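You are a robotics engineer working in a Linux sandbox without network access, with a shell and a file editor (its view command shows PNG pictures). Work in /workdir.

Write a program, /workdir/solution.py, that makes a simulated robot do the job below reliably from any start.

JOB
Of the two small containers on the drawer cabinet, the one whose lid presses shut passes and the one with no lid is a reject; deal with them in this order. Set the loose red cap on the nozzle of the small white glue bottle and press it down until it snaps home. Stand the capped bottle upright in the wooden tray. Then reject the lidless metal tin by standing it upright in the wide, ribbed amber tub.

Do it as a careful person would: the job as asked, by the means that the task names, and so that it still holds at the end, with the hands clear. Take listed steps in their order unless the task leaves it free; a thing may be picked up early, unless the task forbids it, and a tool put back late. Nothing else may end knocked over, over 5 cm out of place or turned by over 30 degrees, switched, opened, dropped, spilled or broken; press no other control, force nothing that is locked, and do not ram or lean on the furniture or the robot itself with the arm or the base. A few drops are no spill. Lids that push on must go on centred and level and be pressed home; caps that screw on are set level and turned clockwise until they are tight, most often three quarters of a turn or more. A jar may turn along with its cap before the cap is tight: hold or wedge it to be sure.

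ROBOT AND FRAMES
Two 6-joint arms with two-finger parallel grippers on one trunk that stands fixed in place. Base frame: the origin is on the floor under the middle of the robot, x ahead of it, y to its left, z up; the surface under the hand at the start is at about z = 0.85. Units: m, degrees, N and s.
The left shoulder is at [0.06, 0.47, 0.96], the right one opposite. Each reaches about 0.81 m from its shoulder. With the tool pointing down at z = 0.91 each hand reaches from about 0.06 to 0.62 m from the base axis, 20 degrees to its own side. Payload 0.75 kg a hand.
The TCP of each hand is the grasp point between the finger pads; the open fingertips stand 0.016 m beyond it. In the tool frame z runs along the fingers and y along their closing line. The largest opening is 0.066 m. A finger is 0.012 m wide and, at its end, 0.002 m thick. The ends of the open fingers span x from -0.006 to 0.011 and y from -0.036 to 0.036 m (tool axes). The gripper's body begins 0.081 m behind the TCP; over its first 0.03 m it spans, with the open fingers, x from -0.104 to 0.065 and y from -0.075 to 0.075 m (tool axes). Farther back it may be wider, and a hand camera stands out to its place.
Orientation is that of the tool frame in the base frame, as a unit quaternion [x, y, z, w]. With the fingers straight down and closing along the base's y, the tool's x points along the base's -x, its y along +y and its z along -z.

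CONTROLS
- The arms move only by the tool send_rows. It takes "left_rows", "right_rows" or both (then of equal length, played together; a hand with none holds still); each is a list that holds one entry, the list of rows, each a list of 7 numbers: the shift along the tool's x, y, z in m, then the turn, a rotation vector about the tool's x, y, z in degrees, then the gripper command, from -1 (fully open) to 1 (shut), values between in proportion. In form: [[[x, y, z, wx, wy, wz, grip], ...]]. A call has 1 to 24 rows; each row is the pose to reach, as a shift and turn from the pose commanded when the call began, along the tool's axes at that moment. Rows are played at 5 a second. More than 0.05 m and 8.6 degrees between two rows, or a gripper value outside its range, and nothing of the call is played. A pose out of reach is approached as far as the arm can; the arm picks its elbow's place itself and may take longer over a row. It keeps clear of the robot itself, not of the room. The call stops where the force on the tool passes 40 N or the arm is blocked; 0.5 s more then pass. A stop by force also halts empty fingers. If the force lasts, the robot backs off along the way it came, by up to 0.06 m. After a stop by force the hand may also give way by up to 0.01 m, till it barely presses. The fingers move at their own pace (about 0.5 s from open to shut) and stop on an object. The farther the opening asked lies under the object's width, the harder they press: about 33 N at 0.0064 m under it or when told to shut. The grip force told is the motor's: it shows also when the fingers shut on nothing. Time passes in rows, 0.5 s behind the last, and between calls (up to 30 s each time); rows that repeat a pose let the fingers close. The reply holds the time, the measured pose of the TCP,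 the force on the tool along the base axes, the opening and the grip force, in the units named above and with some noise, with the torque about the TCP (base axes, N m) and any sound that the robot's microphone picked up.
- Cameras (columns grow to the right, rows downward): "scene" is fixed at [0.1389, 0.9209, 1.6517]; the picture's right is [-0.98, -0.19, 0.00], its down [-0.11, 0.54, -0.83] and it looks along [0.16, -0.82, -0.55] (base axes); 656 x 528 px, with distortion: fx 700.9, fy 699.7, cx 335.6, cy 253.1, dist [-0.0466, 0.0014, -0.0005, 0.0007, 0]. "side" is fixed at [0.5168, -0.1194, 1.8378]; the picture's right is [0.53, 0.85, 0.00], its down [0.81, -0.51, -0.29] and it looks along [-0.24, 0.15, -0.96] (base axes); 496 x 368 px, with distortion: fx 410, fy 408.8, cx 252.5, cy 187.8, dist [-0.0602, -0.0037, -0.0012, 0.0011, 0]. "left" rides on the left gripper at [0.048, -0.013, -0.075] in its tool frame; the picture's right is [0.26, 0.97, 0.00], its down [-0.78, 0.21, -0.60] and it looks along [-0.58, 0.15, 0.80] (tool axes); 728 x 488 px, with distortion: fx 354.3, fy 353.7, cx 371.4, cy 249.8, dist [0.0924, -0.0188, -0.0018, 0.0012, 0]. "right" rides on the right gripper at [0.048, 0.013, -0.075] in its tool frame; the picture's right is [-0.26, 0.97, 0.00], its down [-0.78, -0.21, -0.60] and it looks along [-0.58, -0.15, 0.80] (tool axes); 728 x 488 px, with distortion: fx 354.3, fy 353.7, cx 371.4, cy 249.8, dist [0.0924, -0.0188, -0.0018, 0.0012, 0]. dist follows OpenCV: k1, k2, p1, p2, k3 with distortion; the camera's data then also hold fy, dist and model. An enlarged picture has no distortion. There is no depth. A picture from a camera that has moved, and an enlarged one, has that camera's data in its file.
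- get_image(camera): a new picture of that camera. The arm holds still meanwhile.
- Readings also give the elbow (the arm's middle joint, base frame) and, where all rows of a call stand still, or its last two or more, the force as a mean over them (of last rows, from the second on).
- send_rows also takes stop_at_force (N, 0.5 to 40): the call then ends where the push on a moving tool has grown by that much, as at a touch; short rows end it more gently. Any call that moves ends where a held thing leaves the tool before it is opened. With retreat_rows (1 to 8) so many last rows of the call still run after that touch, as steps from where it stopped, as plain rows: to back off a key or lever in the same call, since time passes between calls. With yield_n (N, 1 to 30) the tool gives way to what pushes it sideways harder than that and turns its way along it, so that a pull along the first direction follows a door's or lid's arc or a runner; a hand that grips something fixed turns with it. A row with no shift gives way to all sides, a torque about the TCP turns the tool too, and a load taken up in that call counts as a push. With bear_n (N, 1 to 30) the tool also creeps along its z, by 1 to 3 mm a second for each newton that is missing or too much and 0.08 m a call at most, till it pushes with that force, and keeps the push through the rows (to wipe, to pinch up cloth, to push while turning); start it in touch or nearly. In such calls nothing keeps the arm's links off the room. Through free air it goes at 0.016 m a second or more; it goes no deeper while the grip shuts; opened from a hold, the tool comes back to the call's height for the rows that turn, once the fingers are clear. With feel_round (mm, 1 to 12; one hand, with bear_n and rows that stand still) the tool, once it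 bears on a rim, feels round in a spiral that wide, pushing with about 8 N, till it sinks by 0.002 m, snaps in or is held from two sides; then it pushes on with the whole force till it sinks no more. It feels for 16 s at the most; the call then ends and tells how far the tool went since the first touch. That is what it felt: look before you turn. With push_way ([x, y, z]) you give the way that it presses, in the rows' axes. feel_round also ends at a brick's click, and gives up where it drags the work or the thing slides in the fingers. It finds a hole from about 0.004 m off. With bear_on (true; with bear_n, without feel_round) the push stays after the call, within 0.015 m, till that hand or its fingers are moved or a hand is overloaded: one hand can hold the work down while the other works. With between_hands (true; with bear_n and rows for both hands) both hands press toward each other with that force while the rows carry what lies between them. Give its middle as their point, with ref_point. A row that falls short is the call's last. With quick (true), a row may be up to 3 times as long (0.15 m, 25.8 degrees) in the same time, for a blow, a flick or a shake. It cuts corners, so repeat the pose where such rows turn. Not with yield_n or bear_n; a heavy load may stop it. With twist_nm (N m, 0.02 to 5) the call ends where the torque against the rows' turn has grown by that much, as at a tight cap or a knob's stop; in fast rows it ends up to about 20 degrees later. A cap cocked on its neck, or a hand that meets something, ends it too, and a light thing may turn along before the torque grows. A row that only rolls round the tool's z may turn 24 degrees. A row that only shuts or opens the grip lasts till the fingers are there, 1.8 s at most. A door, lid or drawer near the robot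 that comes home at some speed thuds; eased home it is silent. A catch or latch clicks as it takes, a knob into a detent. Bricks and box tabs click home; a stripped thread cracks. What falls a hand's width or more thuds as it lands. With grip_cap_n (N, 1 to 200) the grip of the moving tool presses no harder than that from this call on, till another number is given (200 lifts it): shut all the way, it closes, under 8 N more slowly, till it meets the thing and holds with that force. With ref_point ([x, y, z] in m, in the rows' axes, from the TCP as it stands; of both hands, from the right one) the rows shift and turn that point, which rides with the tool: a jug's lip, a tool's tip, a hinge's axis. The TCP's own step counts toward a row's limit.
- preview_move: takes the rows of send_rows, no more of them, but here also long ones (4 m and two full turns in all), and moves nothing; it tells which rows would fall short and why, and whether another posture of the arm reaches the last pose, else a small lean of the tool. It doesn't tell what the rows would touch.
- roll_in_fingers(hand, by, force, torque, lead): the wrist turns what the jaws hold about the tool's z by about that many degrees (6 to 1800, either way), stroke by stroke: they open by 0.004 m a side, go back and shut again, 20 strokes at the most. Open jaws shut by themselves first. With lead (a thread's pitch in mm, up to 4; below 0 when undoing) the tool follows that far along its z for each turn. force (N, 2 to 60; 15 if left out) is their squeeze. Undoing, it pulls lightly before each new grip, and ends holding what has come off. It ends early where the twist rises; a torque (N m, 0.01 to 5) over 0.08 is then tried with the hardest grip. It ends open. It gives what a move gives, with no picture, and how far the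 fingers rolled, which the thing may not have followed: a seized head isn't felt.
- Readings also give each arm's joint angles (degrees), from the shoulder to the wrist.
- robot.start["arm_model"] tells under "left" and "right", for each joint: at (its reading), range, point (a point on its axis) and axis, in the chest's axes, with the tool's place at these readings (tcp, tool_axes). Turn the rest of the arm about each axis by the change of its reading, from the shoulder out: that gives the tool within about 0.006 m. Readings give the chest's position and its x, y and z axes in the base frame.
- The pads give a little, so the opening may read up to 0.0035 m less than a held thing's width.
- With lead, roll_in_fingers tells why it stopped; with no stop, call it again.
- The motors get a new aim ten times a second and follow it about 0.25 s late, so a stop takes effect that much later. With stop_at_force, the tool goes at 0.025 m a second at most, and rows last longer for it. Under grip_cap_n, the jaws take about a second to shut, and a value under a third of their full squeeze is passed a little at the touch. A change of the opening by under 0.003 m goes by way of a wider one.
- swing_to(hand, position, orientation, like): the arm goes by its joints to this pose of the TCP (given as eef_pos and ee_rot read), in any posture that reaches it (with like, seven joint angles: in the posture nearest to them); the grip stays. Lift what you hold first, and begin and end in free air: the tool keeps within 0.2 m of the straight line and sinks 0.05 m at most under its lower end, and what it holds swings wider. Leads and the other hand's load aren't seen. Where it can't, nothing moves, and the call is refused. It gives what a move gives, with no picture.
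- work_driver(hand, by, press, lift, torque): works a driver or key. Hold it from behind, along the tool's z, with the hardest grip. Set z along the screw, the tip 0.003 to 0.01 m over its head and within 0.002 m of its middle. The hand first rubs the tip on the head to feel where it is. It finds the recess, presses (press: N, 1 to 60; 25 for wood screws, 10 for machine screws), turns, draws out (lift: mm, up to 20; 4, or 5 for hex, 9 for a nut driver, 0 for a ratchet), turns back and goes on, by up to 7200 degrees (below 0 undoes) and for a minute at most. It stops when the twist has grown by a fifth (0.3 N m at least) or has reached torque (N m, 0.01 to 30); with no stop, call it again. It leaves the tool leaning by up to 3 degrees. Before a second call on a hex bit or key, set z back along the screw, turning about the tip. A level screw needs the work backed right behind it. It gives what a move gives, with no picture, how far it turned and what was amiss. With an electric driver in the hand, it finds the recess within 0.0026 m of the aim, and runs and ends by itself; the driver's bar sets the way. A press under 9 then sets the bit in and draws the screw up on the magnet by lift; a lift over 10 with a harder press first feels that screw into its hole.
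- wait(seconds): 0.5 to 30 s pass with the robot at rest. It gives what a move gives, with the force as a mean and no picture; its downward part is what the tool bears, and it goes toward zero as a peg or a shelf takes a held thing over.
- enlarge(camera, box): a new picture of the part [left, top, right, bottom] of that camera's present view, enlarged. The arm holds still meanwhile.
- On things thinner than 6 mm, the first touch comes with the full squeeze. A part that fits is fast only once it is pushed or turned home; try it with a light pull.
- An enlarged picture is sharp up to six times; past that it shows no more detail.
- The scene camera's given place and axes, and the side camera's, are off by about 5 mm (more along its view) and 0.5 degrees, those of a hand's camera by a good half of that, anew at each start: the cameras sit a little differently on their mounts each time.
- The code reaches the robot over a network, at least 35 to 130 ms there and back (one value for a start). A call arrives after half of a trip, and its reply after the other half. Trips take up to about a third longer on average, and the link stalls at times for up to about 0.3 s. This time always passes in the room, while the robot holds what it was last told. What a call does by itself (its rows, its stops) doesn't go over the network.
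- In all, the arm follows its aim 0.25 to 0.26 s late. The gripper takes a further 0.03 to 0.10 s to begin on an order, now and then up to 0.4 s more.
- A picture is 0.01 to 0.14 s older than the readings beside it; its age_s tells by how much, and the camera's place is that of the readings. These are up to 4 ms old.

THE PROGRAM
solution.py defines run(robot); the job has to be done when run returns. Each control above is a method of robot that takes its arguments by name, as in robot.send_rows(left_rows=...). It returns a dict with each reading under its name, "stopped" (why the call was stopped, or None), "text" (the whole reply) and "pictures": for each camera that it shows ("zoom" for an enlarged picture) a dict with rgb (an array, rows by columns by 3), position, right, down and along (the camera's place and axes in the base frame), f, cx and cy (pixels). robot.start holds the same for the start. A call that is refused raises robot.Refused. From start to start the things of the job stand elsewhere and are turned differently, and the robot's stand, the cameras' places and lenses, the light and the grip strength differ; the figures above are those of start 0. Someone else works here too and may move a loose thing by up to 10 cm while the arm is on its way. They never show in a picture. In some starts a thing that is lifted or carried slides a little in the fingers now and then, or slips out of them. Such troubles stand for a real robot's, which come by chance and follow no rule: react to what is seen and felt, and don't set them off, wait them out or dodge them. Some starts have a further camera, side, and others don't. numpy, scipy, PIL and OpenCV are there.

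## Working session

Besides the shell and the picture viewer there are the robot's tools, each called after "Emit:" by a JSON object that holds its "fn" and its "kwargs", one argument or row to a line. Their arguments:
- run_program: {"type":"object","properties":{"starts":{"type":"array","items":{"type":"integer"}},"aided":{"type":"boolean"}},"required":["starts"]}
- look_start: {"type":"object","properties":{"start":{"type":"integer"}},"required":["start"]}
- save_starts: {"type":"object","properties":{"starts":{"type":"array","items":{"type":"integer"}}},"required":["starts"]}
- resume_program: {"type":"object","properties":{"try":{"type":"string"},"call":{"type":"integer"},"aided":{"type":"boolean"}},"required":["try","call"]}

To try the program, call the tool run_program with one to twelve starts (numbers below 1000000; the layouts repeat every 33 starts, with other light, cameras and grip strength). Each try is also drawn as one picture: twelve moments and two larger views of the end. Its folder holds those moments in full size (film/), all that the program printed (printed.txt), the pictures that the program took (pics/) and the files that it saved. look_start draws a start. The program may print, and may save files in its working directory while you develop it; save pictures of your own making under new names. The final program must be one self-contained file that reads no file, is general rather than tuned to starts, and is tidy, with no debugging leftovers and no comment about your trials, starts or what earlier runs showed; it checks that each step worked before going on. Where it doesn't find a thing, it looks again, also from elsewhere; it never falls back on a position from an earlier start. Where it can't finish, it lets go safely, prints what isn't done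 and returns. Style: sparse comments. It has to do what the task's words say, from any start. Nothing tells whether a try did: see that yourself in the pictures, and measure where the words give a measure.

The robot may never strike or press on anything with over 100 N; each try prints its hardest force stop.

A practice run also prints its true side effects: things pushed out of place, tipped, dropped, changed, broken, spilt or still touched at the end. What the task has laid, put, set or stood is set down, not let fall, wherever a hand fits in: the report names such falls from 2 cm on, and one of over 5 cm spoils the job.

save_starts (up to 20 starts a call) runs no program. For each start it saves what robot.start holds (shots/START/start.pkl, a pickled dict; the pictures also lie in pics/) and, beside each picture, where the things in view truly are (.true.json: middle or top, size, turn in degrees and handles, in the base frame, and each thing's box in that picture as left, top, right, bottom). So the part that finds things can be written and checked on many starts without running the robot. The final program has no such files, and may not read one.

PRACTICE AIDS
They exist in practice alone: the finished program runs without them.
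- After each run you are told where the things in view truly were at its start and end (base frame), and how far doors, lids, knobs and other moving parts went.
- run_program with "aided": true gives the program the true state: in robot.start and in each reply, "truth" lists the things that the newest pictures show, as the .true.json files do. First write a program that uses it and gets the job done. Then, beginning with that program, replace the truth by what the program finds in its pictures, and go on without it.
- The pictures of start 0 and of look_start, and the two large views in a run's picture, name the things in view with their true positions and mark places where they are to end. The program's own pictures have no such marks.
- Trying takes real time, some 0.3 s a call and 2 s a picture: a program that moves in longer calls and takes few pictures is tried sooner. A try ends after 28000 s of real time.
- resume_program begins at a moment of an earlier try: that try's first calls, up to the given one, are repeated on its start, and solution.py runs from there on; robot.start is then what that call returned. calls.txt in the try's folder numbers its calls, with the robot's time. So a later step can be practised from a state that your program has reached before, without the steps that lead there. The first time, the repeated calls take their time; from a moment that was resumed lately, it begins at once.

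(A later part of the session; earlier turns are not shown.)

```bash
cd /workdir; cat src/c_view.py src/d_search.py
```

```text
# ---------------------------------------------------------------- pictures

class View:
    """An undistorted picture with its camera pose (x right, y down, z along)."""

    def __init__(self, picture, wood=None):
        rgb = picture["rgb"]
        self.f, self.centre = picture["f"], np.array([picture["cx"], picture["cy"]])
        self.size = np.array(rgb.shape[1::-1])
        self.open = np.ones(rgb.shape[:2], np.uint8)
        self.raw = np.array([[self.f, 0, self.centre[0]], [0, picture.get("fy", self.f), self.centre[1]], [0, 0, 1]])
        self.dist = np.array(picture.get("dist", np.zeros(5)), float)
        if self.dist.any():
            K = self.raw.copy()
            K[1, 1] = self.f
            maps = cv2.initUndistortRectifyMap(self.raw, self.dist, None, K, tuple(self.size), cv2.CV_32FC1)
            rgb = cv2.remap(rgb, *maps, cv2.INTER_CUBIC, borderMode=cv2.BORDER_REPLICATE)
            self.open = cv2.remap(self.open, *maps, cv2.INTER_NEAREST)
        self.rgb, self.frame = rgb, self.open
        u, _, v = np.linalg.svd(np.c_[picture["right"], picture["down"], picture["along"]])
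        self.pose = Pose(picture["position"], u @ v)
        self.plain = cv2.GaussianBlur(rgb.astype(np.float32), (0, 0), 0.7)
        log = np.log(self.plain + 8)
        self.colour = np.dstack([log[..., 0] - log[..., 1], log[..., 2] - log[..., 1], log[..., 1]])
        self.wood = self.wood_colour() if wood is None else wood

    def wood_colour(self):
        """Median colour of the bench top, against which all other colours are judged."""
        pixels = self.project(block(np.arange(0.3, 0.72, 0.004), np.arange(-0.4, 0.3, 0.004), (TABLE,)))
        c = self.sample(self.colour, pixels[self.sees(pixels)])
        c = c[(c[:, 2] > 4.3) & (c[:, 0] > 0.0) & (c[:, 0] < 0.3) & (c[:, 1] < -0.08) & (c[:, 1] > -0.45)]
        if len(c) < 100:
            return np.array([0.13, -0.21, 4.95])
        counts, a, b = np.histogram2d(c[:, 0], c[:, 1], 37, [(0, 0.37), (-0.45, -0.08)])
        i, j = np.unravel_index(cv2.GaussianBlur(counts, (0, 0), 1.5).argmax(), counts.shape)
        return np.median(c[np.hypot(c[:, 0] - a[i], c[:, 1] - b[j]) < 0.05], axis=0)

    def project(self, points):
        c = (points - self.pose.p) @ self.pose.R
        depth = c[..., 2:]
        return np.where(depth > 0.004, self.f * c[..., :2] / np.maximum(depth, 0.004) + self.centre, -1e4)

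    def sample(self, image, pixels):
        flat = pixels.reshape(-1, 2).astype(np.float32)
        flat = np.pad(flat, ((0, -len(flat) % 512 or 512), (0, 0))).reshape(-1, 512, 2)
        out = cv2.remap(image, flat, None, cv2.INTER_LINEAR, borderMode=cv2.BORDER_REPLICATE)
        return out.reshape(-1, *image.shape[2:])[:pixels.size // 2].reshape(*pixels.shape[:-1], *image.shape[2:])

    def sees(self, pixels):
        inside = ((pixels > 2) & (pixels < self.size - 3)).all(-1)
        at = np.clip(np.rint(pixels).astype(int), 0, self.size - 1)
        return inside & (self.open[at[..., 1], at[..., 0]] > 0)

    def hide(self, corners, margin):
        """Mask the convex body with these corners, grown by margin metres."""
        depth = (corners - self.pose.p) @ self.pose.axis
        front, back = corners[depth > 0.006], corners[depth <= 0.006]
        if not len(front):
            return
        da, db = depth[depth > 0.006][:, None], depth[depth <= 0.006][None]
        cut = front[:, None] + (back[None] - front[:, None]) * ((da - 0.005) / (da - db))[..., None]
        pixels = np.clip(self.project(np.vstack([front, cut.reshape(-1, 3)])), -2e4, 2e4)
        hull = cv2.convexHull(np.rint(pixels).astype(np.int32))
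        self.open = cv2.fillConvexPoly(self.open.copy(), hull, 0)
        cv2.polylines(self.open, [hull], True, 0, int(np.clip(2 * margin * self.f / depth.max(), 1, 200)))

    def box_round(self, points):
        """The box in the camera's own picture that holds these points."""
        c = (points - self.pose.p) @ self.pose.R
        c[:, :2] = np.clip(c[:, :2] / np.maximum(c[:, 2:], 0.01), -1.2, 1.2)
        c[:, 2] = 1
        pixels = cv2.projectPoints(c, np.zeros(3), np.zeros(3), self.raw, self.dist)[0][:, 0]
        low, high = pixels.min(0), pixels.max(0)
        half = np.minimum(np.maximum((high - low) / 2, self.size / 13), self.size / 2)
        middle = np.clip((low + high) / 2, half, self.size - half)
        return [int(v) for v in (*np.ceil(middle - half), *np.floor(middle + half))]

    def find_edges(self, pixels, normals, reach):
        """Offset along each normal of the likeliest colour edge within reach pixels, and its strength."""
        step = max(0.5, reach / 14)
        n = int(np.ceil(reach / step)) + 2
        across = np.arange(-n, n + 1) * step
        along = np.array([-2, -1, 0, 1, 2]) * min(max(0.8, step), 2.0)
        tangents = normals[:, ::-1] * [1, -1]
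        at = (pixels[:, None, None] + across[None, :, None, None] * normals[:, None, None]
              + along[None, None, :, None] * tangents[:, None, None])
        strip = self.sample(self.colour, at).mean(2) * [2.5, 2.5, 1]
        k = 1 if step >= 0.9 else 2
        padded = np.pad(strip, ((0, 0), (k, k), (0, 0)), "edge")
        jump = np.linalg.norm(padded[:, 2 * k:] - padded[:, :-2 * k], axis=2)
        left, mid, right = jump[:, :-2], jump[:, 1:-1], jump[:, 2:]
        merit = np.where((mid >= left) & (mid >= right), np.minimum(mid, 0.5), 0)
        best = (merit * np.exp(-0.5 * (across[1:-1] / (0.75 * reach)) ** 2)).argmax(1)
        i = np.arange(len(pixels))
        l, m, r = left[i, best], mid[i, best], right[i, best]
        offset = across[1:-1][best] + step * np.clip(0.5 * (l - r) / np.minimum(l - 2 * m + r, -1e-9), -1, 1)
        if step < 0.9:
            offset = offset + self.steepest(pixels + offset[:, None] * normals, normals, tangents)
        return offset, merit[i, best]

    def steepest(self, pixels, normals, tangents):
        """How far from these edge points the plain picture changes most; its logarithm leans to the dark side."""
        across = np.arange(-5, 6) * 0.5
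        at = (pixels[:, None, None] + across[None, :, None, None] * normals[:, None, None]
              + np.arange(-2, 3)[None, None, :, None] * 0.8 * tangents[:, None, None])
        strip = self.sample(self.plain, at).mean(2)
        strip = 2 * strip - strip.mean(2, keepdims=True) * 1.2
        change = np.diff(strip, axis=1)
        slope = np.maximum((change * change[:, 3:7].sum(1, keepdims=True)).sum(2), 0)
        weight = np.maximum(slope - 0.5 * slope[:, 2:8].max(1, keepdims=True), 0) + 1e-6
        return weight @ (across[1:] - 0.25) / weight.sum(1)


def hidden(points, eye, things):
    """Which points lie behind one of the (shape, pose) things as seen from eye."""
    out = np.zeros(len(points), bool)
    ways = unit(eye - points)
    for shape, pose in things:
        middle = pose([0, 0, shape.height / 2])
        span = np.hypot(shape.radius, shape.height / 2)
        far = ((middle - points) * ways).sum(1)[:, None] + np.linspace(-span, span, 48)
        way = pose.inv()(points[:, None] + far[..., None] * ways[:, None])
        out |= ((shape.distance(way) < -0.02 * shape.radius) & (far > 0.05 * span)).any(1)
    return out


def outline(view, shape, pose, others):
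    """Visible model edges: points, their pixels and their normals in the picture."""
    points, normals = shape.edges(pose.inv()(view.pose.p))
    points, normals = pose(points), unit((normals @ pose.R.T @ view.pose.R)[:, :2])
    pixels = view.project(points)
    own = ~hidden(points, view.pose.p, [(shape, pose)])
    keep = own & view.sees(pixels) & ~hidden(points, view.pose.p, others)
    return points[keep], pixels[keep], normals[keep], keep.sum() / max(own.sum(), 1)


class Fit:
    """A fitted pose; support is the share of the visible edges that the picture bears out, and firm is that share
    in the weakest direction. The edges alone would move it on by pull, with the covariance scatter."""

    def __init__(self, pose, support=0.0, firm=0.0, seen=0.0, pull=None, scatter=None):
        self.pose, self.support, self.firm, self.seen, self.pull, self.scatter = pose, support, firm, seen, pull, scatter
        self.colour, self.guess = 0.0, pose

    @property
    def merit(self):
        return self.support * ramp(self.colour, 0, 0.6) * ramp(self.seen, 0.1, 0.6)

    @property
    def credit(self):
        """The merit of a find, which two long edges alone do not make."""
        return self.merit * ramp(self.firm, 0.1, 0.4)


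def freedom(shift, lean):
    """The covariance of a pose that may be off by shift metres and lean degrees."""
    return np.diag(np.r_[np.broadcast_to(shift, 3), np.radians(np.broadcast_to(lean, 3))] ** 2)


def refine(view, shape, pose, doubt, slack, others=()):
    """Fit a pose, whose covariance is doubt, to the picture's edges from slack metres off."""
    pivot, prior = np.array([0, 0, shape.height / 2]), np.linalg.inv(doubt)
    first, scale = pose, view.f / max((pose(pivot) - view.pose.p) @ view.pose.axis, 0.02)
    fine = float(np.clip(0.3 * MM * scale, 1.2, 3.0))
    for reach in np.r_[np.geomspace(max(slack * scale, 2 * fine), 2 * fine, 6), 2 * fine, 1.5 * fine]:
        points, pixels, normals, seen = outline(view, shape, pose, others)
        if len(points) < 12:
            return Fit(first)
        offset, strength = view.find_edges(pixels, normals, reach)
        c, centre = (points - view.pose.p) @ view.pose.R, pose(pivot)
        slope = view.f / c[:, 2:] * np.c_[normals, -(normals * c[:, :2]).sum(1) / c[:, 2]] @ view.pose.R.T
        J = np.c_[slope, np.cross(points - centre, slope)]
        done = np.r_[centre - first(pivot), rotvec(pose.R @ first.R.T)]
        trust, step = np.clip((strength - 0.02) / 0.12, 0, 1), np.zeros(6)
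        for width in (1.5, 1.0, 0.7, 0.5):
            w = trust * np.maximum(1 - ((offset - J @ step) / (width * reach)) ** 2, 0) ** 2 / (0.4 * reach) ** 2
            step = np.linalg.solve((J.T * w) @ J + prior, J.T @ (w * offset) - prior @ done)
        pose = pose.turned(turn(step[3:]), centre).shifted(step[:3])
    rest = offset - J @ step
    borne = (np.abs(rest) < 0.7 * fine) * ramp(strength, 0.02, 0.08)
    firm = eigvalsh((normals.T * borne) @ normals, normals.T @ normals + 0.03 * len(points) * np.eye(2))[0]
    scatter = np.linalg.inv((J.T * w) @ J + np.linalg.inv(freedom(0.1, 40)))
    return Fit(pose, borne.mean(), firm, seen, scatter @ J.T @ (w * rest), scatter)


def ramp(x, low, high):
    return np.clip((x - low) / (high - low), 0, 1)


def likeness(view, shape):
    """How much each pixel has the colour of this thing."""
    red, blue, light = np.moveaxis(view.colour - view.wood.astype(np.float32), 2, 0)
    grey = 0.87 * blue - 0.5 * red
    if shape is CAP:
        return ramp(red + 0.8 * blue, 0.12, 0.35) * ramp(red, 0.1, 0.25)
    if shape in (BOTTLE, CAPPED):
        return ramp(grey, 0.05, 0.15) * ramp(light, -0.8, -0.45)
    if shape is TIN:
        return ramp(grey, 0.02, 0.1) * (0.4 + 0.6 * ramp(-light, 0.1, 0.5))
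    if shape is TUB:
        return ramp(red - blue, 0.1, 0.22) * (0.3 + 0.7 * np.maximum(ramp(-light, 0.2, 0.5), ramp(-blue - red, 0.03, 0.12)))
    return ramp(red, 0.04, 0.09) * ramp(blue + 1.6 * red, -0.06, 0.02) * ramp(light, -1.0, -0.6)


def colour_scores(view, shape, like, places, R, least=0.6):
    """For each place of the thing: its colour inside the outline less its colour just outside."""
    if shape is TRAY:
        inner = block(np.linspace(-0.07, 0.07, 4), np.linspace(-0.09, 0.09, 5), (0.02, 0.045))
        rim = np.linspace(-1, 1, 5)
        outer = np.vstack([block(rim * 0.07, (-0.135, 0.135), (0.025,)), block((-0.115, 0.115), rim * 0.09, (0.025,))])
        inner, outer = places[:, None] + inner @ R.T, places[:, None] + outer @ R.T
    else:
        sight = unit(places + R[:, 2] * shape.height / 2 - view.pose.p)
        u = unit(np.cross(R[:, 2], sight))
        v, w = np.cross(sight, u), np.cross(R[:, 2], u)
        spots = lambda a: places[:, None] + a[:, :1] * u[:, None] + a[:, 1:2] * w[:, None] + a[:, 2:] * R[:, 2]
        r, h = shape.radius, shape.height
        ring = np.c_[np.cos(np.arange(12) * np.pi / 6), np.sin(np.arange(12) * np.pi / 6), np.zeros(12)]
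        if shape is TIN and R[2, 2] > 0.7:
            inner, outer = spots(np.vstack([0.8 * r * ring, 0.4 * r * ring[::2]]) + h * UP), spots(1.3 * r * ring + h * UP)
        else:
            z = np.linspace(0.42, 0.74, 5) * h if shape in (BOTTLE, CAPPED) else np.linspace(0.12, 0.9, 5) * h
            inner = spots(np.vstack([0.7 * shape.width_at(t) * ring[::2] + t * UP for t in z]))
            gap = 0.15 * r + 0.002 + 1.5 * np.linalg.norm(places.mean(0) - view.pose.p) / view.f
            ends = (r * np.abs(sight @ R[:, 2]) + gap)[:, None] * v
            outer = np.concatenate([spots(block((-r - gap, r + gap), (0,), z)), (places - ends)[:, None],
                                    (places + h * R[:, 2] + ends)[:, None]], axis=1)
    means = []
    for points, share in ((inner, least), (outer, 0.4)):
        pixels = view.project(points)
        seen = view.sees(pixels)
        means.append((view.sample(like, pixels) * seen).sum(1) / np.maximum(seen.sum(1), share * seen.shape[1]))
    return means[0] - 0.7 * means[1]


def sharpest(view, shape, pose, shifts, step, others):
    """The pose, shifted to where its outline meets the most contrast; the shifts lie step apart."""
    points, _, normals, _ = outline(view, shape, pose, others)
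    if len(points) < 12:
        return pose
    pixels = view.project(points[::2] + shifts[:, None])
    across = normals[::2] * max(0.6 * step * view.f / np.linalg.norm(pose.p - view.pose.p), 1.0)
    jump = (view.sample(view.colour, pixels + across) - view.sample(view.colour, pixels - across)) * [2.5, 2.5, 1]
    return pose.shifted(shifts[(ramp(np.linalg.norm(jump, axis=2), 0.03, 0.16) * view.sees(pixels)).sum(1).argmax()])


def search(view, shape, middle, spread, attitudes, doubt, others, plane=np.eye(3)[:2], judge=lambda fit: fit.credit):
    """Best fit of the thing with its middle within spread of a point of the plane; attitudes are its possible axes."""
    like = likeness(view, shape)
    step = min(max(0.22 * shape.radius, 0.002), 0.012)
    a, b = (np.arange(-s, s + step / 2, step) for s in np.broadcast_to(spread, 2))
    grid = (middle + a[:, None, None] * plane[0] + b[None, :, None] * plane[1]).reshape(-1, 3)
    if shape is CAP:
        near = view.sample(cv2.dilate(like, np.ones((9, 9))), view.project(grid)) > 0.3
    else:
        near = np.ones(len(grid), bool)
    guesses = [(1.0, Pose(middle - attitudes[0][:, 2] * shape.height / 2, attitudes[0]))]
    for R in attitudes:
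        places, score = grid - R[:, 2] * shape.height / 2, np.zeros(len(grid))
        if near.any():
            score[near] = colour_scores(view, shape, like, places[near], R)
        smooth = cv2.GaussianBlur(score.reshape(len(a), len(b)), (0, 0), 0.8)
        peaks = np.flatnonzero((smooth == maximum_filter(smooth, 7)).ravel() & (score > 0.2))
        guesses += [(score[k], Pose(places[k], R)) for k in peaks]

    def fitted(pose, slack):
        fit = refine(view, shape, pose, doubt, slack * shape.radius + 0.002, others)
        fit.colour = colour_scores(view, shape, like, fit.pose.p[None], fit.pose.R)[0]
        fit.guess = Pose(fit.pose(shape.height / 2 * UP) - pose.axis * shape.height / 2, pose.R)
        return fit

    guesses, few = [pose for _, pose in sorted(guesses, key=lambda guess: -guess[0])], 5 + len(attitudes) // 3
    best = max((fitted(pose, slack) for pose in guesses[:few] for slack in (0.2, 0.07)), key=judge)
    if best.support < 0.85:
        shifts = block(*[np.arange(-15, 16) * step / 2] * 2, (0,))[:, :2] @ plane
        best = max([best] + [fitted(sharpest(view, shape, pose, shifts, step / 2, others), 0.07)
                             for pose in guesses[:few + 10]], key=judge)
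    if 0.3 < best.support < 0.85:
        hops = [0.17 * shape.radius * (np.cos(a) * plane[0] + np.sin(a) * plane[1]) for a in np.arange(8) * np.pi / 4]
        best = max([best] + [fitted(best.guess.shifted(hop), 0.07) for hop in hops], key=judge)
    return best


def attitudes_of(shape, lying):
    if lying:
        return [pointing(yaw, 90) for yaw in range(0, 180 if shape in (CAP, TIN) else 360, 10)]
    return [rot_z(a) for a in np.radians(np.arange(-90, 90, 15))] if shape is TRAY else [np.eye(3)]


def rim_sharpness(view, shape, pose, height, others):
    """How sharply the light changes where the mouth's rim would be, were it at this height; None out of sight."""
    if shape is CAP:
        radius, reach, arc = 0.003, 1.2, np.add.outer([-np.pi / 2, np.pi / 2], np.linspace(-0.4, 0.4, 10)).ravel()
    else:
        radius, reach, arc = 0.0313, 2.2, np.linspace(-1, 1, 20)
    eye = pose.inv()(view.pose.p)
    ring = lambda a: pose(np.c_[radius * np.cos(a), radius * np.sin(a), np.full(len(a), height)])
    arc = arc + np.arctan2(eye[1], eye[0])
    pixels, scale = view.project(ring(arc)), view.f / np.linalg.norm(eye - height * UP) * MM
    seen = view.sees(pixels) & ~hidden(ring(arc), view.pose.p, others)
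    if seen.sum() < 8 or scale < 1.5:
        return None
    step, tangents = max(0.25 * scale, 0.6), unit(view.project(ring(arc + 0.01)) - pixels)
    across = np.arange(-reach * scale, reach * scale + step / 2, step)
    at = (pixels[:, None, None] + across[None, :, None, None] * (tangents[:, ::-1] * [1, -1])[:, None, None]
          + np.arange(-1, 2)[None, None, :, None] * step * tangents[:, None, None])
    light = view.sample(view.colour[..., 2], at).mean(2)
    return np.median(np.abs(light[:, 2:] - light[:, :-2]).max(1)[seen])


def bench_edges(view, axis, middles):
    """For each place of the cabinet's middle along this axis, how clearly the wood ends at the two edges across it."""
    along = BENCH[1 - axis] + np.linspace(-1, 1, 100) * BENCH_HALF[1 - axis]
    order, score = [axis, 1 - axis, 2], 0
    for way in (-1, 1):
        lines = [view.project(block(middles + way * (BENCH_HALF[axis] + beyond), along, (TABLE,))[:, order])
                 for beyond in (-0.006, 0.006)]
        inner, outer = ((view.sample(view.colour, pixels) - view.wood) / [0.06, 0.08, 0.25] for pixels in lines)
        wood = 1 - ramp(np.linalg.norm(inner * [1, 1, 0.62], axis=1), 0.6, 1.2)
        ends = (wood * ramp(np.linalg.norm(outer - inner, axis=1), 0.3, 1.0)).reshape(len(middles), -1)
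        seen = (view.sees(lines[0]) & view.sees(lines[1])).reshape(ends.shape)
        score += (ends * seen).sum(1) / np.maximum(seen.sum(1), 50)
    return score


def find_bench(views):
    """The middle of the cabinet's top; the hands' cameras, whose places are known less well, only choose among edges."""
    middle = BENCH.copy()
    for axis in (0, 1):
        middles = BENCH[axis] + np.arange(-0.15, 0.15, 0.003)
        scores = {camera: bench_edges(view, axis, middles) for camera, view in views.items()}
        total = sum(0.5 * maximum_filter(score, 21) if camera.arm else score for camera, score in scores.items())
        middle[axis] = middles[gaussian_filter(total, 1.5).argmax()]
    return middle


def find_fingers(view, tool, opening):
    """Where the camera sees its own open fingers, which are dark against whatever lies behind them."""
    fingers = Fingers(opening)
    points, normals = fingers.edges(tool.inv()(view.pose.p))
    normals = unit((normals @ tool.R.T @ view.pose.R)[:, :2])
    shifts = block(*[np.arange(-11, 11.1, 1) * MM] * 3)
    pixels = view.project(tool(points)[None] + shifts[:, None])
    light = view.colour[..., 2]
    step = np.clip(view.sample(light, pixels + 3 * normals) - view.sample(light, pixels - 3 * normals), -0.1, 0.5)
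    shift = shifts[((step * view.sees(pixels)).mean(1) - 150 * (shifts ** 2).sum(1)).argmax()]
    return refine(view, fingers, tool.shifted(shift), freedom(0.004, 0.3), 0.0012)
```

```bash
cd /workdir; ls runs | tail -30; cat dev/exp9.py; cat dev/wrap.py; cat dev/lg.sh dev/sum.sh dev/build.sh dev/stub.sh
```

```text
037_start138
037_start139
037_start140
037_start141
037_start142
037_start143
038_start144
038_start145
038_start146
038_start147
038_start148
038_start149
038_start150
038_start151
038_start152
038_start153
038_start154
038_start170
039_start107
039_start119
039_start140
039_start143
039_start171
039_start174
039_start177
039_start179
039_start180
039_start186
039_start80
039_start99
"""without the side camera, with the faults of plan.json"""
import sol, wrap, exp6
def run(robot):
    robot.start['pictures'].pop('side',None)
    exp6.inject(robot); wrap.main(sol,robot)
"""dev-only: logging wrapper and traces."""
import pickle, time, sys, os, numpy as np, cv2, traceback
np.set_printoptions(precision=1,suppress=True,linewidth=220)
NAMES={'cap':'nozzle cap','bottle':'labelled thin-glue bottle','tin':'swab tin','tub':'amber glue tub','tray':'wooden tray'}
OUT=[None]; FITS=[]
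def say(*a,loud=False):
    print(*a,file=OUT[0],flush=True)
    if loud: sys.__stdout__.write(' '.join(map(str,a))+'\n') if sys.stdout is None else REAL(*a)
REAL=print
class Log:
    def __init__(s,robot): s.r=robot; s.log=[('start',{},robot.start,{})]; s.start=robot.start; s.Refused=robot.Refused; s.truth={}; s.keep(robot.start)
    def keep(s,r):
        for t in r.get('truth',[]):
            if 'centre' in t:
                old=s.truth.get(t['name']); s.truth[t['name']]=t
    def __getattr__(s,n):
        def f(**k):
            try: out=getattr(s.r,n)(**k)
            except s.Refused as e: say('REFUSED',n,e,loud=True); raise
            s.log.append((n,k,out,{})); s.keep(out)
            if out.get('stopped'): say(f'[{len(s.log)-1}] STOPPED',out['stopped'],loud=True)
            if out.get('heard'): say(f'[{len(s.log)-1}] SOUND',out['heard'],loud=True)
            return out
        return f
    def save(s):
        for n,k,o,_ in s.log[1:]:
            for p in (o.get('pictures') or {}).values(): p['jpg']=cv2.imencode('.jpg',p.pop('rgb'),[cv2.IMWRITE_JPEG_QUALITY,97,cv2.IMWRITE_JPEG_SAMPLING_FACTOR,cv2.IMWRITE_JPEG_SAMPLING_FACTOR_444])[1]
        pickle.dump(s.log,open('log.pkl','wb')); pickle.dump(FITS,open('fits.pkl','wb'))
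    def true(s,name): return s.truth.get(NAMES[name])
def install(S):
    os.makedirs('tr',exist_ok=True); FITS.clear(); OUT[0]=open('log.txt','w')
    def trace(rig,view,camera,thing,fit):
        n=len(rig.robot.log)-1
        if fit.pose is None or fit.pull is None: say(f'   [{n}] {camera.name} {thing.shape.name} none'); return
        s=f'   [{n}] {camera.name} f{view.f:.0f} {thing.shape.name} s{fit.support:.2f}/{fit.firm:.2f} c{fit.colour:.2f} v{fit.seen:.2f}'
        if thing.local:
            miss,noise=S.measurement(view,thing,fit); say(s,'miss',miss[:3]*1e3,np.degrees(miss[3:]),f'z{rig.surprise(view,camera,thing,fit):.1f}')
        else: say(s,'at',fit.pose(thing.pivot)*1e3,fit.pose.axis)
        if fit.support>.5: FITS.append(dict(i=n,cam=camera.name,name=thing.shape.name,capped=thing.shape is S.CAPPED,held=bool(thing.arm),pose=(fit.pose.p,fit.pose.R),exp=(thing.pose.p,thing.pose.R) if thing.local else None,vpose=(view.pose.p,view.pose.R),open=cv2.imencode('.png',view.open)[1],others=[(s.name,p.p,p.R) for s,p in rig.others(thing)],f=view.f,sup=fit.support,seen=fit.seen))
        if getattr(view,'_im',None) is None:
            view._im=view.rgb.copy(); m=view.open<1; view._im[m]=view._im[m]//2+np.array([0,0,70],np.uint8)
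        for pose,col in ((thing.pose if thing.local else None,(255,255,0)),(fit.pose,(0,255,0))):
            if pose is not None:
                for u,v in S.outline(view,thing.shape,pose,rig.others(thing))[1]: cv2.circle(view._im,(int(u*16),int(v*16)),16,col,-1,cv2.LINE_AA,4)
        cv2.imwrite(f'tr/{n:03d}_{camera.name}.jpg',view._im[...,::-1])
    S.Rig.trace=trace
    def note(rig,*a):
        say(f'[{len(rig.robot.log)-1}]',*[round(float(x),4) if isinstance(x,(float,np.floating)) else x for x in a])
    S.Rig.note=note
    def errs(rig): return ' '.join(f"{t.shape.name}{(t.middle-rig.robot.true(t.shape.name)['centre'])*1e3}" for t in rig.known() if rig.robot.true(t.shape.name))
    for cls,name in [(c,n) for c in (S.Job,S.Hands,S.Lookout) for n in vars(c) if n in ('survey','locate','pick','set_down','cap_bottle','recover','release','shift','pull','inspect','stand_up','put_aside')]:
        def deco(fn,name):
            def g(job,*a,**k):
                tag=name+' '+(a[0].shape.name if a and hasattr(a[0],'shape') else '')
                say(f'[{len(job.rig.robot.log)-1}] >> {tag} t={time.process_time():.0f}')
                r=fn(job,*a,**k); say(f'[{len(job.rig.robot.log)-1}] << {tag}',r,errs(job.rig)); return r
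            return g
        setattr(cls,name,deco(getattr(cls,name),name))
def main(S,robot,body=None):
    robot=Log(robot); install(S)
    S.print=lambda *a: say(f'[{len(robot.log)-1}]',*a,loud=True)
    try: (body or S.run)(robot)
    except Exception: say(traceback.format_exc()[-1200:],loud=True)
    finally: robot.save()
# lg.sh RUN from to : log lines between call numbers
f=$(ls -d /workdir/runs/$1* | tail -1)/log.txt
awk -v a=$2 -v b=$3 '{ if (match($0,/\[[0-9]+\]/)) n=substr($0,RSTART+1,RLENGTH-2)+0; if (n>=a && n<=b) print }' $f | sed 's/  */ /g' | cut -c1-${4:-135}
# sum.sh RUN: key events
for d in /workdir/runs/$1*/; do echo "== $d"; grep -E '\] end|<< inspect|choose|<< locate|Trouble|grip|>> (shift|stand_up|put_aside)|Error' $d/log.txt | sed 's/  */ /g; s/tub\[[^]]*\] //; s/tray\[[^]]*\] //' | cut -c1-${3:-85} | head -${2:-14}; done
cd /workdir; cat src/[a-z]_*.py > dev/sol.py
sh /workdir/dev/build.sh
printf "import sys; sys.path.insert(0,'/workdir/dev')\nimport sol, wrap\ndef run(robot): wrap.main(sol,robot)\n" > /workdir/solution.py
```

```bash
cd /workdir; cat src/h_plan.py src/f_arm.py src/e_bodies.py
```

```text
# ---------------------------------------------------------------- planning

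class Grip:
    """A way to hold a thing: a point of it lies at pad (tool x, z), and the tool leans by tilt from its axis."""

    def __init__(self, point, pad, tilt, width, opening, cost, squeeze=200):
        R = pointing(0, tilt)
        self.held = Pose(np.array(point) - R @ [pad[0], 0, pad[1]], R).inv()
        self.width, self.opening, self.cost, self.squeeze = width, opening, cost, squeeze


def pinch(side, tilt):
    """A grip on the tin's wall, with the part of the fingers that lies below the rim centred on it."""
    back, front = np.tan(np.radians(abs(tilt) + 17)), 0.0104 * np.cos(np.radians(tilt))
    depth = min(0.02, (0.034 - front) / back)
    bulge = (depth * back + front) ** 2 / (8 * TIN.radius)
    corner = (np.copysign(0.5, tilt) * (depth * back - front), side * (0.0313 - bulge / 2), TIN.height - depth)
    return Grip(corner, (0.0026 + np.copysign(0.0052, tilt), 0.016), tilt, bulge + 0.001, 0.026,
                0.0001 * abs(tilt) + 0.001 * max(abs(tilt) - 42, 0))


def across(shape, height, tilt, cost):
    """A grip across a fallen thing, with the fingertips kept off the bench."""
    width, a = 2 * shape.width_at(height), np.radians(abs(tilt))
    beyond = min((shape.radius - 0.0014 - 0.0052 * abs(np.cos(a))) / np.sin(a), 0.008)
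    return Grip((0, 0, height), (0.0026, 0.016 - beyond), tilt, width, min(width + 0.014, FULL_OPEN),
                cost + 0.0001 * abs(abs(tilt) - 55) + 0.002 * (tilt < 0), 200 if width < 0.013 else 20)


def fallen_grips(shape):
    heights = {CAP: (0.015, 0.008), BOTTLE: (0.072, 0.03), CAPPED: (0.096, 0.034), TIN: (0.078, 0.05, 0.022)}[shape]
    return [across(shape, height, side * tilt, 0.006 * k) for k, height in enumerate(heights) for side in (-1, 1)
            for tilt in (40, 50, 60, 75, 90, 105, 120, 135)]


def standing_grips(shape):
    if shape is TIN:
        return [pinch(side, tilt) for side in (-1, 1) for tilt in range(0, 56, 5)]
    tilts, cost = range(10, 56, 5), lambda tilt: 0.00015 * abs(tilt - 15)
    if shape is BOTTLE:
        return [Grip((0, 0, 0.0745), (0.0026, 0.011), tilt, 0.0135, 0.03, cost(tilt), 20) for tilt in tilts]
    return [Grip((0, 0, shape.height - 0.008), (0.0026, 0.009), tilt, 0.012, 0.03, cost(tilt)) for tilt in tilts]


class Aim:
    """Where a thing is to go: (cost, pose) spots, reached from rise above. It may lean so many degrees there,
    and the fingers may come close to the things meant."""

    def __init__(self, spots, rise=0.04, lean=0, meant=()):
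        self.spots, self.rise, self.lean, self.meant = spots, rise, lean, list(meant)


def bearing(hand, point):
    way = point - shoulder(hand)
    return np.degrees(np.arctan2(way[1], way[0]))


def way_out(tool):
    return unit(UP - tool.axis)


def awkwardness(hand, tool):
    """How poorly the arm takes this pose, in metres of clearance that avoiding it is worth."""
    joints = inverse(hand, tool)
    if joints is None:
        return 1.0
    spare = np.minimum(joints - JOINT_LOW, JOINT_HIGH - joints).min()
    return (2 * max(stretch(hand, tool) - REACH + 0.012, 0) + 0.002 * max(16 - joints[4], 0) + 0.004 * max(10 - spare, 0)
            + 0.00004 * abs(joints[3]) + 0.00002 * abs(joints[5]) + 0.0002 * max(abs(joints[5]) - 80, 0))


def watching(hand, point, tilt, distance, swing=0):
    """The tool pose from which the hand's camera sees the point just ahead of the fingertips."""
    R = pointing(bearing(hand, point) + swing, tilt)
    eye = np.array([0.048, 0.013 * SIDE[hand], -0.075])
    return Pose(point - R @ (eye + distance * unit(np.array([-0.42, -0.12 * SIDE[hand], 0.9]))), R)


def parked(hand):
    return Pose([0.15, -0.24 * SIDE[hand], 1.1], pointing(30 * SIDE[hand], 15))


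class Planner:
    ROOM = 0.022

    def __init__(self, rig):
        self.rig = rig

    def load(self, arm):
        return [t for t in self.rig.known() if t.arm is arm]

    def clearance(self, arm, tool, opening, meant=(), load=(), needed=-1.0):
        """Least distance from the hand, its arm and its load to anything, or the first one under what is needed.
        Fingers and load may touch what is meant."""
        fingers, body = map(tool, hand_points(arm.hand, round(min(opening, FULL_OPEN), 3)))
        near = np.vstack([fingers] + [(tool * thing.local)(thing.shape.hull()) for thing in load])
        gap = min(body[:, 2].min() - TABLE, (near[:, 2].min() - TABLE) * (4 if meant else 1))
        things = sorted((t for t in self.rig.known() if t.arm is not arm), key=lambda t: np.linalg.norm(t.middle - tool.p))
        for thing in things:
            if gap < needed:
                return gap
            gap = min(gap, thing.shape.distance(thing.pose.inv()(body if thing in meant else np.vstack([body, near]))).min())
        joints = inverse(arm.hand, tool)
        if joints is None or (joints < JOINT_LOW).any() or (joints > JOINT_HIGH).any():
            return -1.0
        centres, radii = arm_balls(arm.hand, joints)
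        return min(gap, (centres[:, 2] - radii)[5:].min() - TABLE, self.rig.off_neighbour(np.vstack([body, near])).min(),
                   (self.rig.off_neighbour(centres) - radii).min(),
                   *((thing.shape.distance(thing.pose.inv()(centres)) - radii).min() for thing in things))

    def apart(self, arm, tool):
        """Least distance from the hand to the other arm."""
        other = self.rig.other(arm)
        balls, sizes = arm_balls(other.hand, other.joints)
        balls = np.vstack([balls, other.tool([[0, 0, -0.01], [0, 0, -0.05], [-0.02, 0, -0.11]])])
        points = tool(np.vstack(hand_points(arm.hand, round(arm.opening, 3)))[::4])
        return (np.linalg.norm(points[:, None] - balls, axis=2) - np.r_[sizes, 0.04, 0.06, 0.1]).min() - 0.015

    def best(self, options, room, least, beat=-np.inf):
        """Of (cost, poses) options with the least clearance or more, the best one's worth and first pose."""
        best = (beat, None)
        for cost, poses in sorted(options, key=lambda option: option[0]):
            gap, needed = self.ROOM, max(least, best[0] + cost + 1e-6)
            if gap < needed:
                break
            if all((gap := min(gap, room(tool, needed))) >= needed for tool in poses):
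                best = (gap - cost, poses[0])
        return best if best[1] else (-np.inf, None)

    def stance(self, arm, thing, held, opening, aim, spare=0.0, beat=-np.inf):
        """The worth and tool pose of the best way to have the thing, held thus, at the aim."""
        options, hand = [], arm.hand
        rolls = [Pose((0, 0, 0), rot_z(a)) * held.inv() for a in np.radians(np.arange(0, 360, 10))]
        ends = np.array([[roll.p, roll([0, 0, -WRIST_TO_TCP])] for roll in rolls])
        for extra, spot in aim.spots:
            tips, wrists = np.moveaxis(spot(ends), 1, 0)
            excess = np.linalg.norm(wrists - shoulder(hand), axis=1) - REACH + 1.5 * spare
            for k in np.flatnonzero((wrists[:, 2] > tips[:, 2] - 0.01) & (excess < 0.003 + 0.003 * aim.lean)):
                tool = spot * rolls[k]
                if aim.lean and excess[k] > 0:
                    tool = within_reach(hand, tool, tool.p)
                cost = extra + awkwardness(hand, tool) + 0.3 * max(excess[k], 0)
                if cost < min(0.09, self.ROOM - beat):
                    raised = within_reach(hand, tool.shifted(aim.rise * UP), spot.p + aim.rise * UP)
                    cost = max(cost, extra + awkwardness(hand, raised) - 0.024) + 0.0006 * angle(tool.axis, raised.axis)
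                    options.append((cost, [tool, tool.shifted(0.04 * way_out(tool)), raised]))
        room = lambda tool, needed: self.clearance(arm, tool, opening, [thing] + aim.meant, needed=needed)
        return self.best(options, room, 0.001 + spare, beat)

    def choose(self, thing, aim):
        """The arm, grip and stance that serve best both to pick the thing and to bring it to the aim, or None."""
        grips, spare = (standing_grips(thing.shape), 0.003) if thing.upright else (fallen_grips(thing.shape), 0.0)
        best = (-np.inf, None)
        for grip in sorted(grips, key=lambda grip: grip.cost):
            for arm in self.rig.arms.values():
                beat = (best[0] + grip.cost - 0.25 * self.ROOM) / 0.75
                worth, tool = self.stance(arm, thing, grip.held, grip.opening, Aim([(0, thing.pose)]), spare, beat)
                if worth - grip.cost > best[0]:
                    beat = (best[0] + grip.cost - 0.25 * worth) / 0.75
                    there = self.stance(arm, thing, grip.held, grip.width + 0.018, aim, 0.004, beat)[0]
                    worth = 0.75 * min(worth, there) + 0.25 * max(worth, there) - grip.cost
                    best = max(best, (worth, (arm, grip, tool)), key=lambda option: option[0])
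        self.rig.note("choose", thing.shape.name, best[0], *(best[1] and (best[1][0].hand, angle(best[1][1].held.axis, -UP), inverse(best[1][0].hand, best[1][2])) or ()))
        return best[1]

    def lookout(self, arm, point, distances=(0.26, 0.32), tilts=(0, 15, 30), ignored=(), axis=None):
        """A clear pose from which the hand's camera sees the point, aslant to the axis if any, or None."""
        things = [(t.shape, t.pose) for t in self.rig.known() if t not in ignored]
        options = []
        for distance in distances:
            for tilt in tilts:
                for swing in (0, -30, 30, -60, 60):
                    tool = watching(arm.hand, point, tilt, distance, swing)
                    eye = (tool * self.rig.cameras[arm.hand].local).p
                    covered = hidden(point[None], eye, things)[0]
                    askew = 0 if axis is None else abs(abs(unit(eye - point) @ axis) - 0.7)
                    options.append((awkwardness(arm.hand, tool) + 0.05 * (distance - distances[0]) + 0.015 * covered
                                    + 0.025 * askew + 0.0001 * abs(tilt - tilts[0]), [tool]))
        room = lambda tool, needed: min(self.clearance(arm, tool, arm.opening) - 0.015, self.apart(arm, tool))
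        worth, tool = self.best(options, room, 0.003)
        return tool if worth > 0 else None

    def leg(self, arm, start, goal):
        foot = next((thing.local.p for thing in self.load(arm)), np.zeros(3))
        return [within_limits(arm.hand, within_reach(arm.hand, tool, tool(foot))) for tool in straight(start, goal)]

    def swing(self, arm, start, goal):
        """A leg on which each joint turns evenly."""
        ends = [inverse(arm.hand, self.leg(arm, end, end)[0]) for end in (start, goal)]
        if any(joints is None for joints in ends):
            return self.leg(arm, start, goal)
        n = int(np.abs(ends[1] - ends[0]).max() / 3) + 2
        return [forward(arm.hand, joints)[0] for joints in np.linspace(*ends, n)[1:]]

    def route(self, arm, goal):
        """Legs of a clear way to the goal: straight if it can be, else over the things."""
        start, load = arm.tool, self.load(arm)
        room = lambda tool: min(self.clearance(arm, tool, arm.opening, (), load), self.apart(arm, tool))
        ends = [(end.p, max(room(self.leg(arm, end, end)[0]), -0.03)) for end in (start, goal)]
        best = (-np.inf, None)
        for over in (self.leg, self.swing):
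            for height in (0, 0.96, 0.99, 1.02, 1.05, 1.075, 1.1, 1.13):
                a, b = (end.shifted(max(height - end.p[2], 0) * UP) for end in (start, goal))
                legs = [make(arm, p, q) for make, p, q in ((self.leg, start, a), (over, a, b), (self.leg, b, goal))
                        if p.gap(q)[0] > 1e-6 or p.gap(q)[1] > 1e-3]
                poses = [tool for leg in legs for tool in leg]
                joints = [arm.joints + arm.offsets] + [inverse(arm.hand, tool) for tool in poses]
                if any(q is None for q in joints) or np.abs(np.diff(joints, axis=0)[:, 3::2]).max(initial=0) > 25:
                    continue
                wanted = lambda tool: min(self.ROOM, *(gap - 0.002 + 0.15 * np.linalg.norm(tool.p - p) for p, gap in ends))
                spare = min((room(tool) - wanted(tool) for tool in poses), default=0)
                if spare >= 0:
                    return legs
                best = max(best, (spare, legs), key=lambda option: option[0])
        if best[0] < -0.014:
            raise Trouble("there is no clear way")
        return best[1]

    def travel(self, arm, goal):
        for leg in self.route(arm, goal):
            arm.follow(leg, 0.014 if self.load(arm) else 0.02)

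    def make_way(self, arm):
        """Park the other hand, unless it holds something."""
        other = self.rig.other(arm)
        if not self.load(other) and other.tool.gap(parked(other.hand))[0] > 0.04:
            self.travel(other, parked(other.hand))

    def slide(self, arm, goal, pace=0.008, learn=True):
        arm.follow(self.leg(arm, arm.tool, goal), pace, learn)

    def settle(self, arm, goal, within):
        for _ in range(5):
            if np.linalg.norm((goal.p - arm.tool.p) * [1, 1, 0.6]) < within and arm.tool.gap(goal)[1] < 0.7:
                break
            self.slide(arm, goal, 0.006)


# ---------------------------------------------------------------- moving an arm

class Arm:
    """Moves in true poses: the read joints plus offsets, then shifted. Each joint is led by its friction."""
    ERROR = np.diag([1.0, 0.7, 0.8, 3.0, 2.0, 4.0, 0.004, 0.004, 0.004]) ** 2
    STIFFNESS = np.array([0.9, 2.6, 3.5, 0.18, 0.65, 0.18])
    PLAY = np.array([0.05, 0.06, 0.09, 0.2, 0.12, 0.25])

    def __init__(self, rig, hand, slot):
        self.rig, self.hand, self.slot = rig, hand, slot
        self.offsets, self.shift, self.trim = np.zeros(6), np.zeros(3), np.zeros((2, 6))
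        self.joints, self.command, self.grip = None, None, -1.0

    @property
    def tool(self):
        return forward(self.hand, self.joints + self.offsets)[0].shifted(self.shift)

    @property
    def middle(self):
        return self.tool.p

    def motion(self, point):
        M = np.zeros((6, STATE))
        M[:, self.slot] = np.c_[jacobian(self.hand, self.joints + self.offsets, point - self.shift), np.eye(6, 3)]
        return M

    def correct(self, step):
        self.offsets, self.shift = self.offsets + step[:6], self.shift + step[6:]

    def read(self, reply):
        joints, place = np.delete(reply[self.hand + "_joint angles"], 2), np.array(reply[self.hand + "_eef_pos"])
        J = jacobian(self.hand, joints, place)[:3]
        self.moved_to(joints + J.T @ np.linalg.solve(J @ J.T + 4e-6 * np.eye(3), place - forward(self.hand, joints)[0].p))
        self.opening = reply[self.hand + "_gripper_width"]

    def moved_to(self, joints):
        if self.joints is not None:
            way = np.abs(joints - self.joints)
            turning = (0.008 * way + 0.004 * way.max() + 0.08 * ramp(way, 0.15, 1.0)) * [0.6, 0.8, 0.8, 1.6, 1.4, 2.0]
            shifting = np.full(3, (0.04 * way.max() + 0.3 * ramp(way.max(), 0.15, 3.0)) * MM)
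            self.rig.filter.loosen(self.slot, np.diag(np.r_[turning, shifting]) ** 2)
        self.joints = joints

    def joints_for(self, tool):
        joints = inverse(self.hand, tool.shifted(-self.shift))
        if joints is None:
            raise Trouble("a pose is out of reach")
        return joints - self.offsets

    def lead(self, joints, way):
        """How far the command must run ahead of each joint that moves this way (-1 to 1; 0 holds it)."""
        out = np.linalg.norm((forward(self.hand, joints)[2] - shoulder(self.hand))[:2])
        low = np.array([-0.08, -0.08 - 5.2 * out, -0.78, -0.2, -0.38, -0.22])
        high = np.array([0.1, -0.18, 0.02, 0.2, 0.25, 0.25])
        return (high + low) / 2 + self.trim[0] + way * ((high - low) / 2 + self.trim[1])

    def send(self, commands, **options):
        """Play joint commands as rows; says why the last call stopped, if it did."""
        poses = [self.command]
        for joints in commands:
            last, pose = poses[-1], forward(self.hand, joints)[0]
            shift, rotation = last.gap(pose)
            n = int(max(shift / 0.045, rotation / 8)) + 1
            poses += [last.toward(pose, k / n) for k in range(1, n)] + [pose]
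        for first in range(1, len(poses), 24):
            chunk = poses[first:first + 24]
            steps = [self.command.inv() * pose for pose in chunk]
            rows = [[*step.p.tolist(), *np.degrees(rotvec(step.R)).tolist(), self.grip] for step in steps]
            reply = self.rig.call("send_rows", **{self.hand + "_rows": [rows]}, **options)
            self.command = chunk[-1]
            if reply["stopped"]:
                return reply["stopped"]

    def anchor(self):
        """Make the commanded pose known again; the hand must be in free air."""
        self.command = forward(self.hand, self.joints + self.lead(self.joints, 0))[0]
        self.rig.call("swing_to", hand=self.hand, position=self.command.p.tolist(),
                      orientation=Rotation.from_matrix(self.command.R).as_quat().tolist())

    def follow(self, path, pace, learn=False, push=np.zeros(3)):
        """Ease along a path of true poses at about pace metres a row, and come to rest at its end, pushing thus."""
        track = np.vstack([self.joints] + [self.joints_for(tool) for tool in path])
        poses = [forward(self.hand, joints)[0] for joints in track]
        steps = [max(shift, rotation * 0.004) for shift, rotation in map(Pose.gap, poses, poses[1:])]
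        along = np.r_[0, np.cumsum(np.maximum(steps, 0.002 * np.abs(np.diff(track, axis=0)).max(1) + 1e-7))]
        n = int(np.ceil(along[-1] / pace)) + 1
        at = lambda s: np.array([np.interp(s * along[-1], along, track[:, j]) for j in range(6)]).T
        t = np.arange(n + 1) / n
        s = t * t * (3 - 2 * t)
        rows, ways = at(s), np.clip((at(s + 0.02) - at(s - 0.02)) / 0.04 / self.PLAY, -1, 1)
        ways[0] *= 0.7
        bend = np.degrees(push @ self.motion(path[-1].p)[:3, self.slot][:, :6]) / self.STIFFNESS
        commands = [joints + self.lead(joints, way) + bend for joints, way in zip(rows, ways)]
        stopped = self.send(commands + commands[-1:] * 2 + [rows[-1] + self.lead(rows[-1], 0) + bend])
        if stopped:
            self.anchor()
            raise Stopped(stopped)
        if learn:
            short = np.clip(rows[-1] - self.joints, -0.4, 0.4)
            self.trim = np.clip(self.trim + [0.45 * short, 0.12 * short * ways[-1]], [[-0.9], [-0.06]], [[0.9], [0.3]])

    def nudge(self, point, shift, learn=True):
        """Shift a point that rides with the tool a little, by the three big joints alone, which do it most finely."""
        R = rot_z(np.radians(bearing(self.hand, point)))
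        shift = R @ np.where(np.abs(shift @ R) > [0.0004, 0.0004, 0.0015], shift @ R, 0)
        step = np.r_[np.linalg.solve(self.motion(point)[:3, self.slot][:, :3], shift), 0, 0, 0]
        self.follow([forward(self.hand, self.joints + self.offsets + step)[0].shifted(self.shift)], 0.004, learn)

    def set_opening(self, opening, **options):
        self.grip = float(np.clip(1 - 2 * opening / FULL_OPEN, -1, 1))
        self.rig.call("send_rows", **{self.hand + "_rows": [[[0.0] * 6 + [self.grip]] * 3]}, **options)


def straight(start, goal):
    shift, rotation = start.gap(goal)
    n = int(max(shift / 0.012, rotation / 4)) + 1
    return [start.toward(goal, (k + 1) / n) for k in range(n)]


# ---------------------------------------------------------------- what is where

class Body:
    """A camera or a thing, placed in the room or riding with an arm; slot is its place in the filter's state."""

    def __init__(self, slot, local=None, arm=None, pivot=(0, 0, 0)):
        self.slot, self.local, self.arm, self.pivot = slot, local, arm, np.array(pivot, float)

    @property
    def pose(self):
        return self.arm.tool * self.local if self.arm else self.local

    @property
    def middle(self):
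        return self.pose(self.pivot)

    def motion(self, point):
        """How a point of this body shifts and turns with the filter's state."""
        M, R = np.zeros((6, STATE)), self.arm.tool.R if self.arm else np.eye(3)
        M[:, self.slot] = np.block([[R, np.cross(R.T, point - self.middle).T], [0 * R, R]])
        if self.arm:
            M += self.arm.motion(point)
        return M

    def correct(self, step):
        self.local = self.local.turned(turn(step[3:]), self.local(self.pivot)).shifted(step[:3])


class Thing(Body):
    def __init__(self, slot, shape):
        super().__init__(slot)
        self.last, self.fallen = None, False
        self.reshape(shape)

    def reshape(self, shape):
        self.shape, self.pivot = shape, shape.height / 2 * UP

    @property
    def play(self):
        """The covariance of a slide in the fingers or a push along the bench."""
        if self.arm:
            return freedom(0.004, 8)
        return freedom([0.005, 0.005, 0], [0, 0, 5]) if self.upright else freedom([0.005, 0.005, 0.002], [2, 2, 5])

    @property
    def upright(self):
        return angle(self.pose.axis, UP) < 12


class Camera(Body):
    def __init__(self, slot, name, picture, arm):
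        self.name, self.lens = name, View(picture)
        super().__init__(slot, arm.tool.inv() * self.lens.pose if arm else self.lens.pose, arm)
        self.told, self.calibrated = self.local, False


STATE = 72
SLOTS = [slice(0, 9), slice(9, 18)] + [slice(k, k + 6) for k in range(18, STATE, 6)]


class Filter:
    """A Kalman filter over the arms' errors, the cameras' mounts and the things' poses."""

    def __init__(self):
        self.spread = np.zeros((STATE, STATE))

    def reset(self, slot, doubt):
        self.spread[slot], self.spread[:, slot] = 0, 0
        self.loosen(slot, doubt)

    def loosen(self, slot, doubt):
        self.spread[slot, slot] += doubt

    def redefine(self, slot, H):
        """Let the slot's state be this function of the old state."""
        T = np.eye(STATE)
        T[slot] = H
        self.spread = self.doubt(T)

    def doubt(self, H):
        return H @ self.spread @ H.T

    def update(self, H, miss, noise):
        gain = np.linalg.solve(self.doubt(H) + noise, H @ self.spread).T
        keep = np.eye(STATE) - gain @ H
        self.spread = keep @ self.spread @ keep.T + gain @ noise @ gain.T
        return gain @ miss


def measurement(view, thing, fit):
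    """The fitted pose less the expected one, and the covariance of the fit."""
    shape, pose = thing.shape, thing.pose
    sight = fit.pose(thing.pivot) - view.pose.p
    far, sight = np.linalg.norm(sight), unit(sight)
    error = np.hypot(shape.error, 0.45 * far / view.f) / max(fit.support, 0.3)
    noise = 4 * fit.scatter
    noise[:3, :3] += (error + 0.0004 * far) ** 2 * np.eye(3)
    noise[:3, :3] += (far * error / max(shape.radius, 0.3 * shape.height) / max(fit.seen, 0.1)) ** 2 * np.outer(sight, sight)
    slant = error / max(shape.height, shape.radius) * (2.5 if shape is CAP else 1)
    noise[3:, 3:] += (2.5 * slant / max(fit.seen, 0.1)) ** 2 * (np.eye(3) - np.outer(sight, sight))
    noise[3:, 3:] += (1.5 * slant) ** 2 / max(fit.seen, 0.1) * np.outer(sight, sight)
    if shape is TRAY:
        lean = rotvec(fit.pose.R @ pose.R.T)
    else:
        lean = rotvec(align(pose.axis, fit.pose.axis))
        noise[3:, 3:] += 100 * np.outer(pose.axis, pose.axis)
    return np.r_[fit.pose(thing.pivot) - thing.middle, lean] + fit.pull, noise
```

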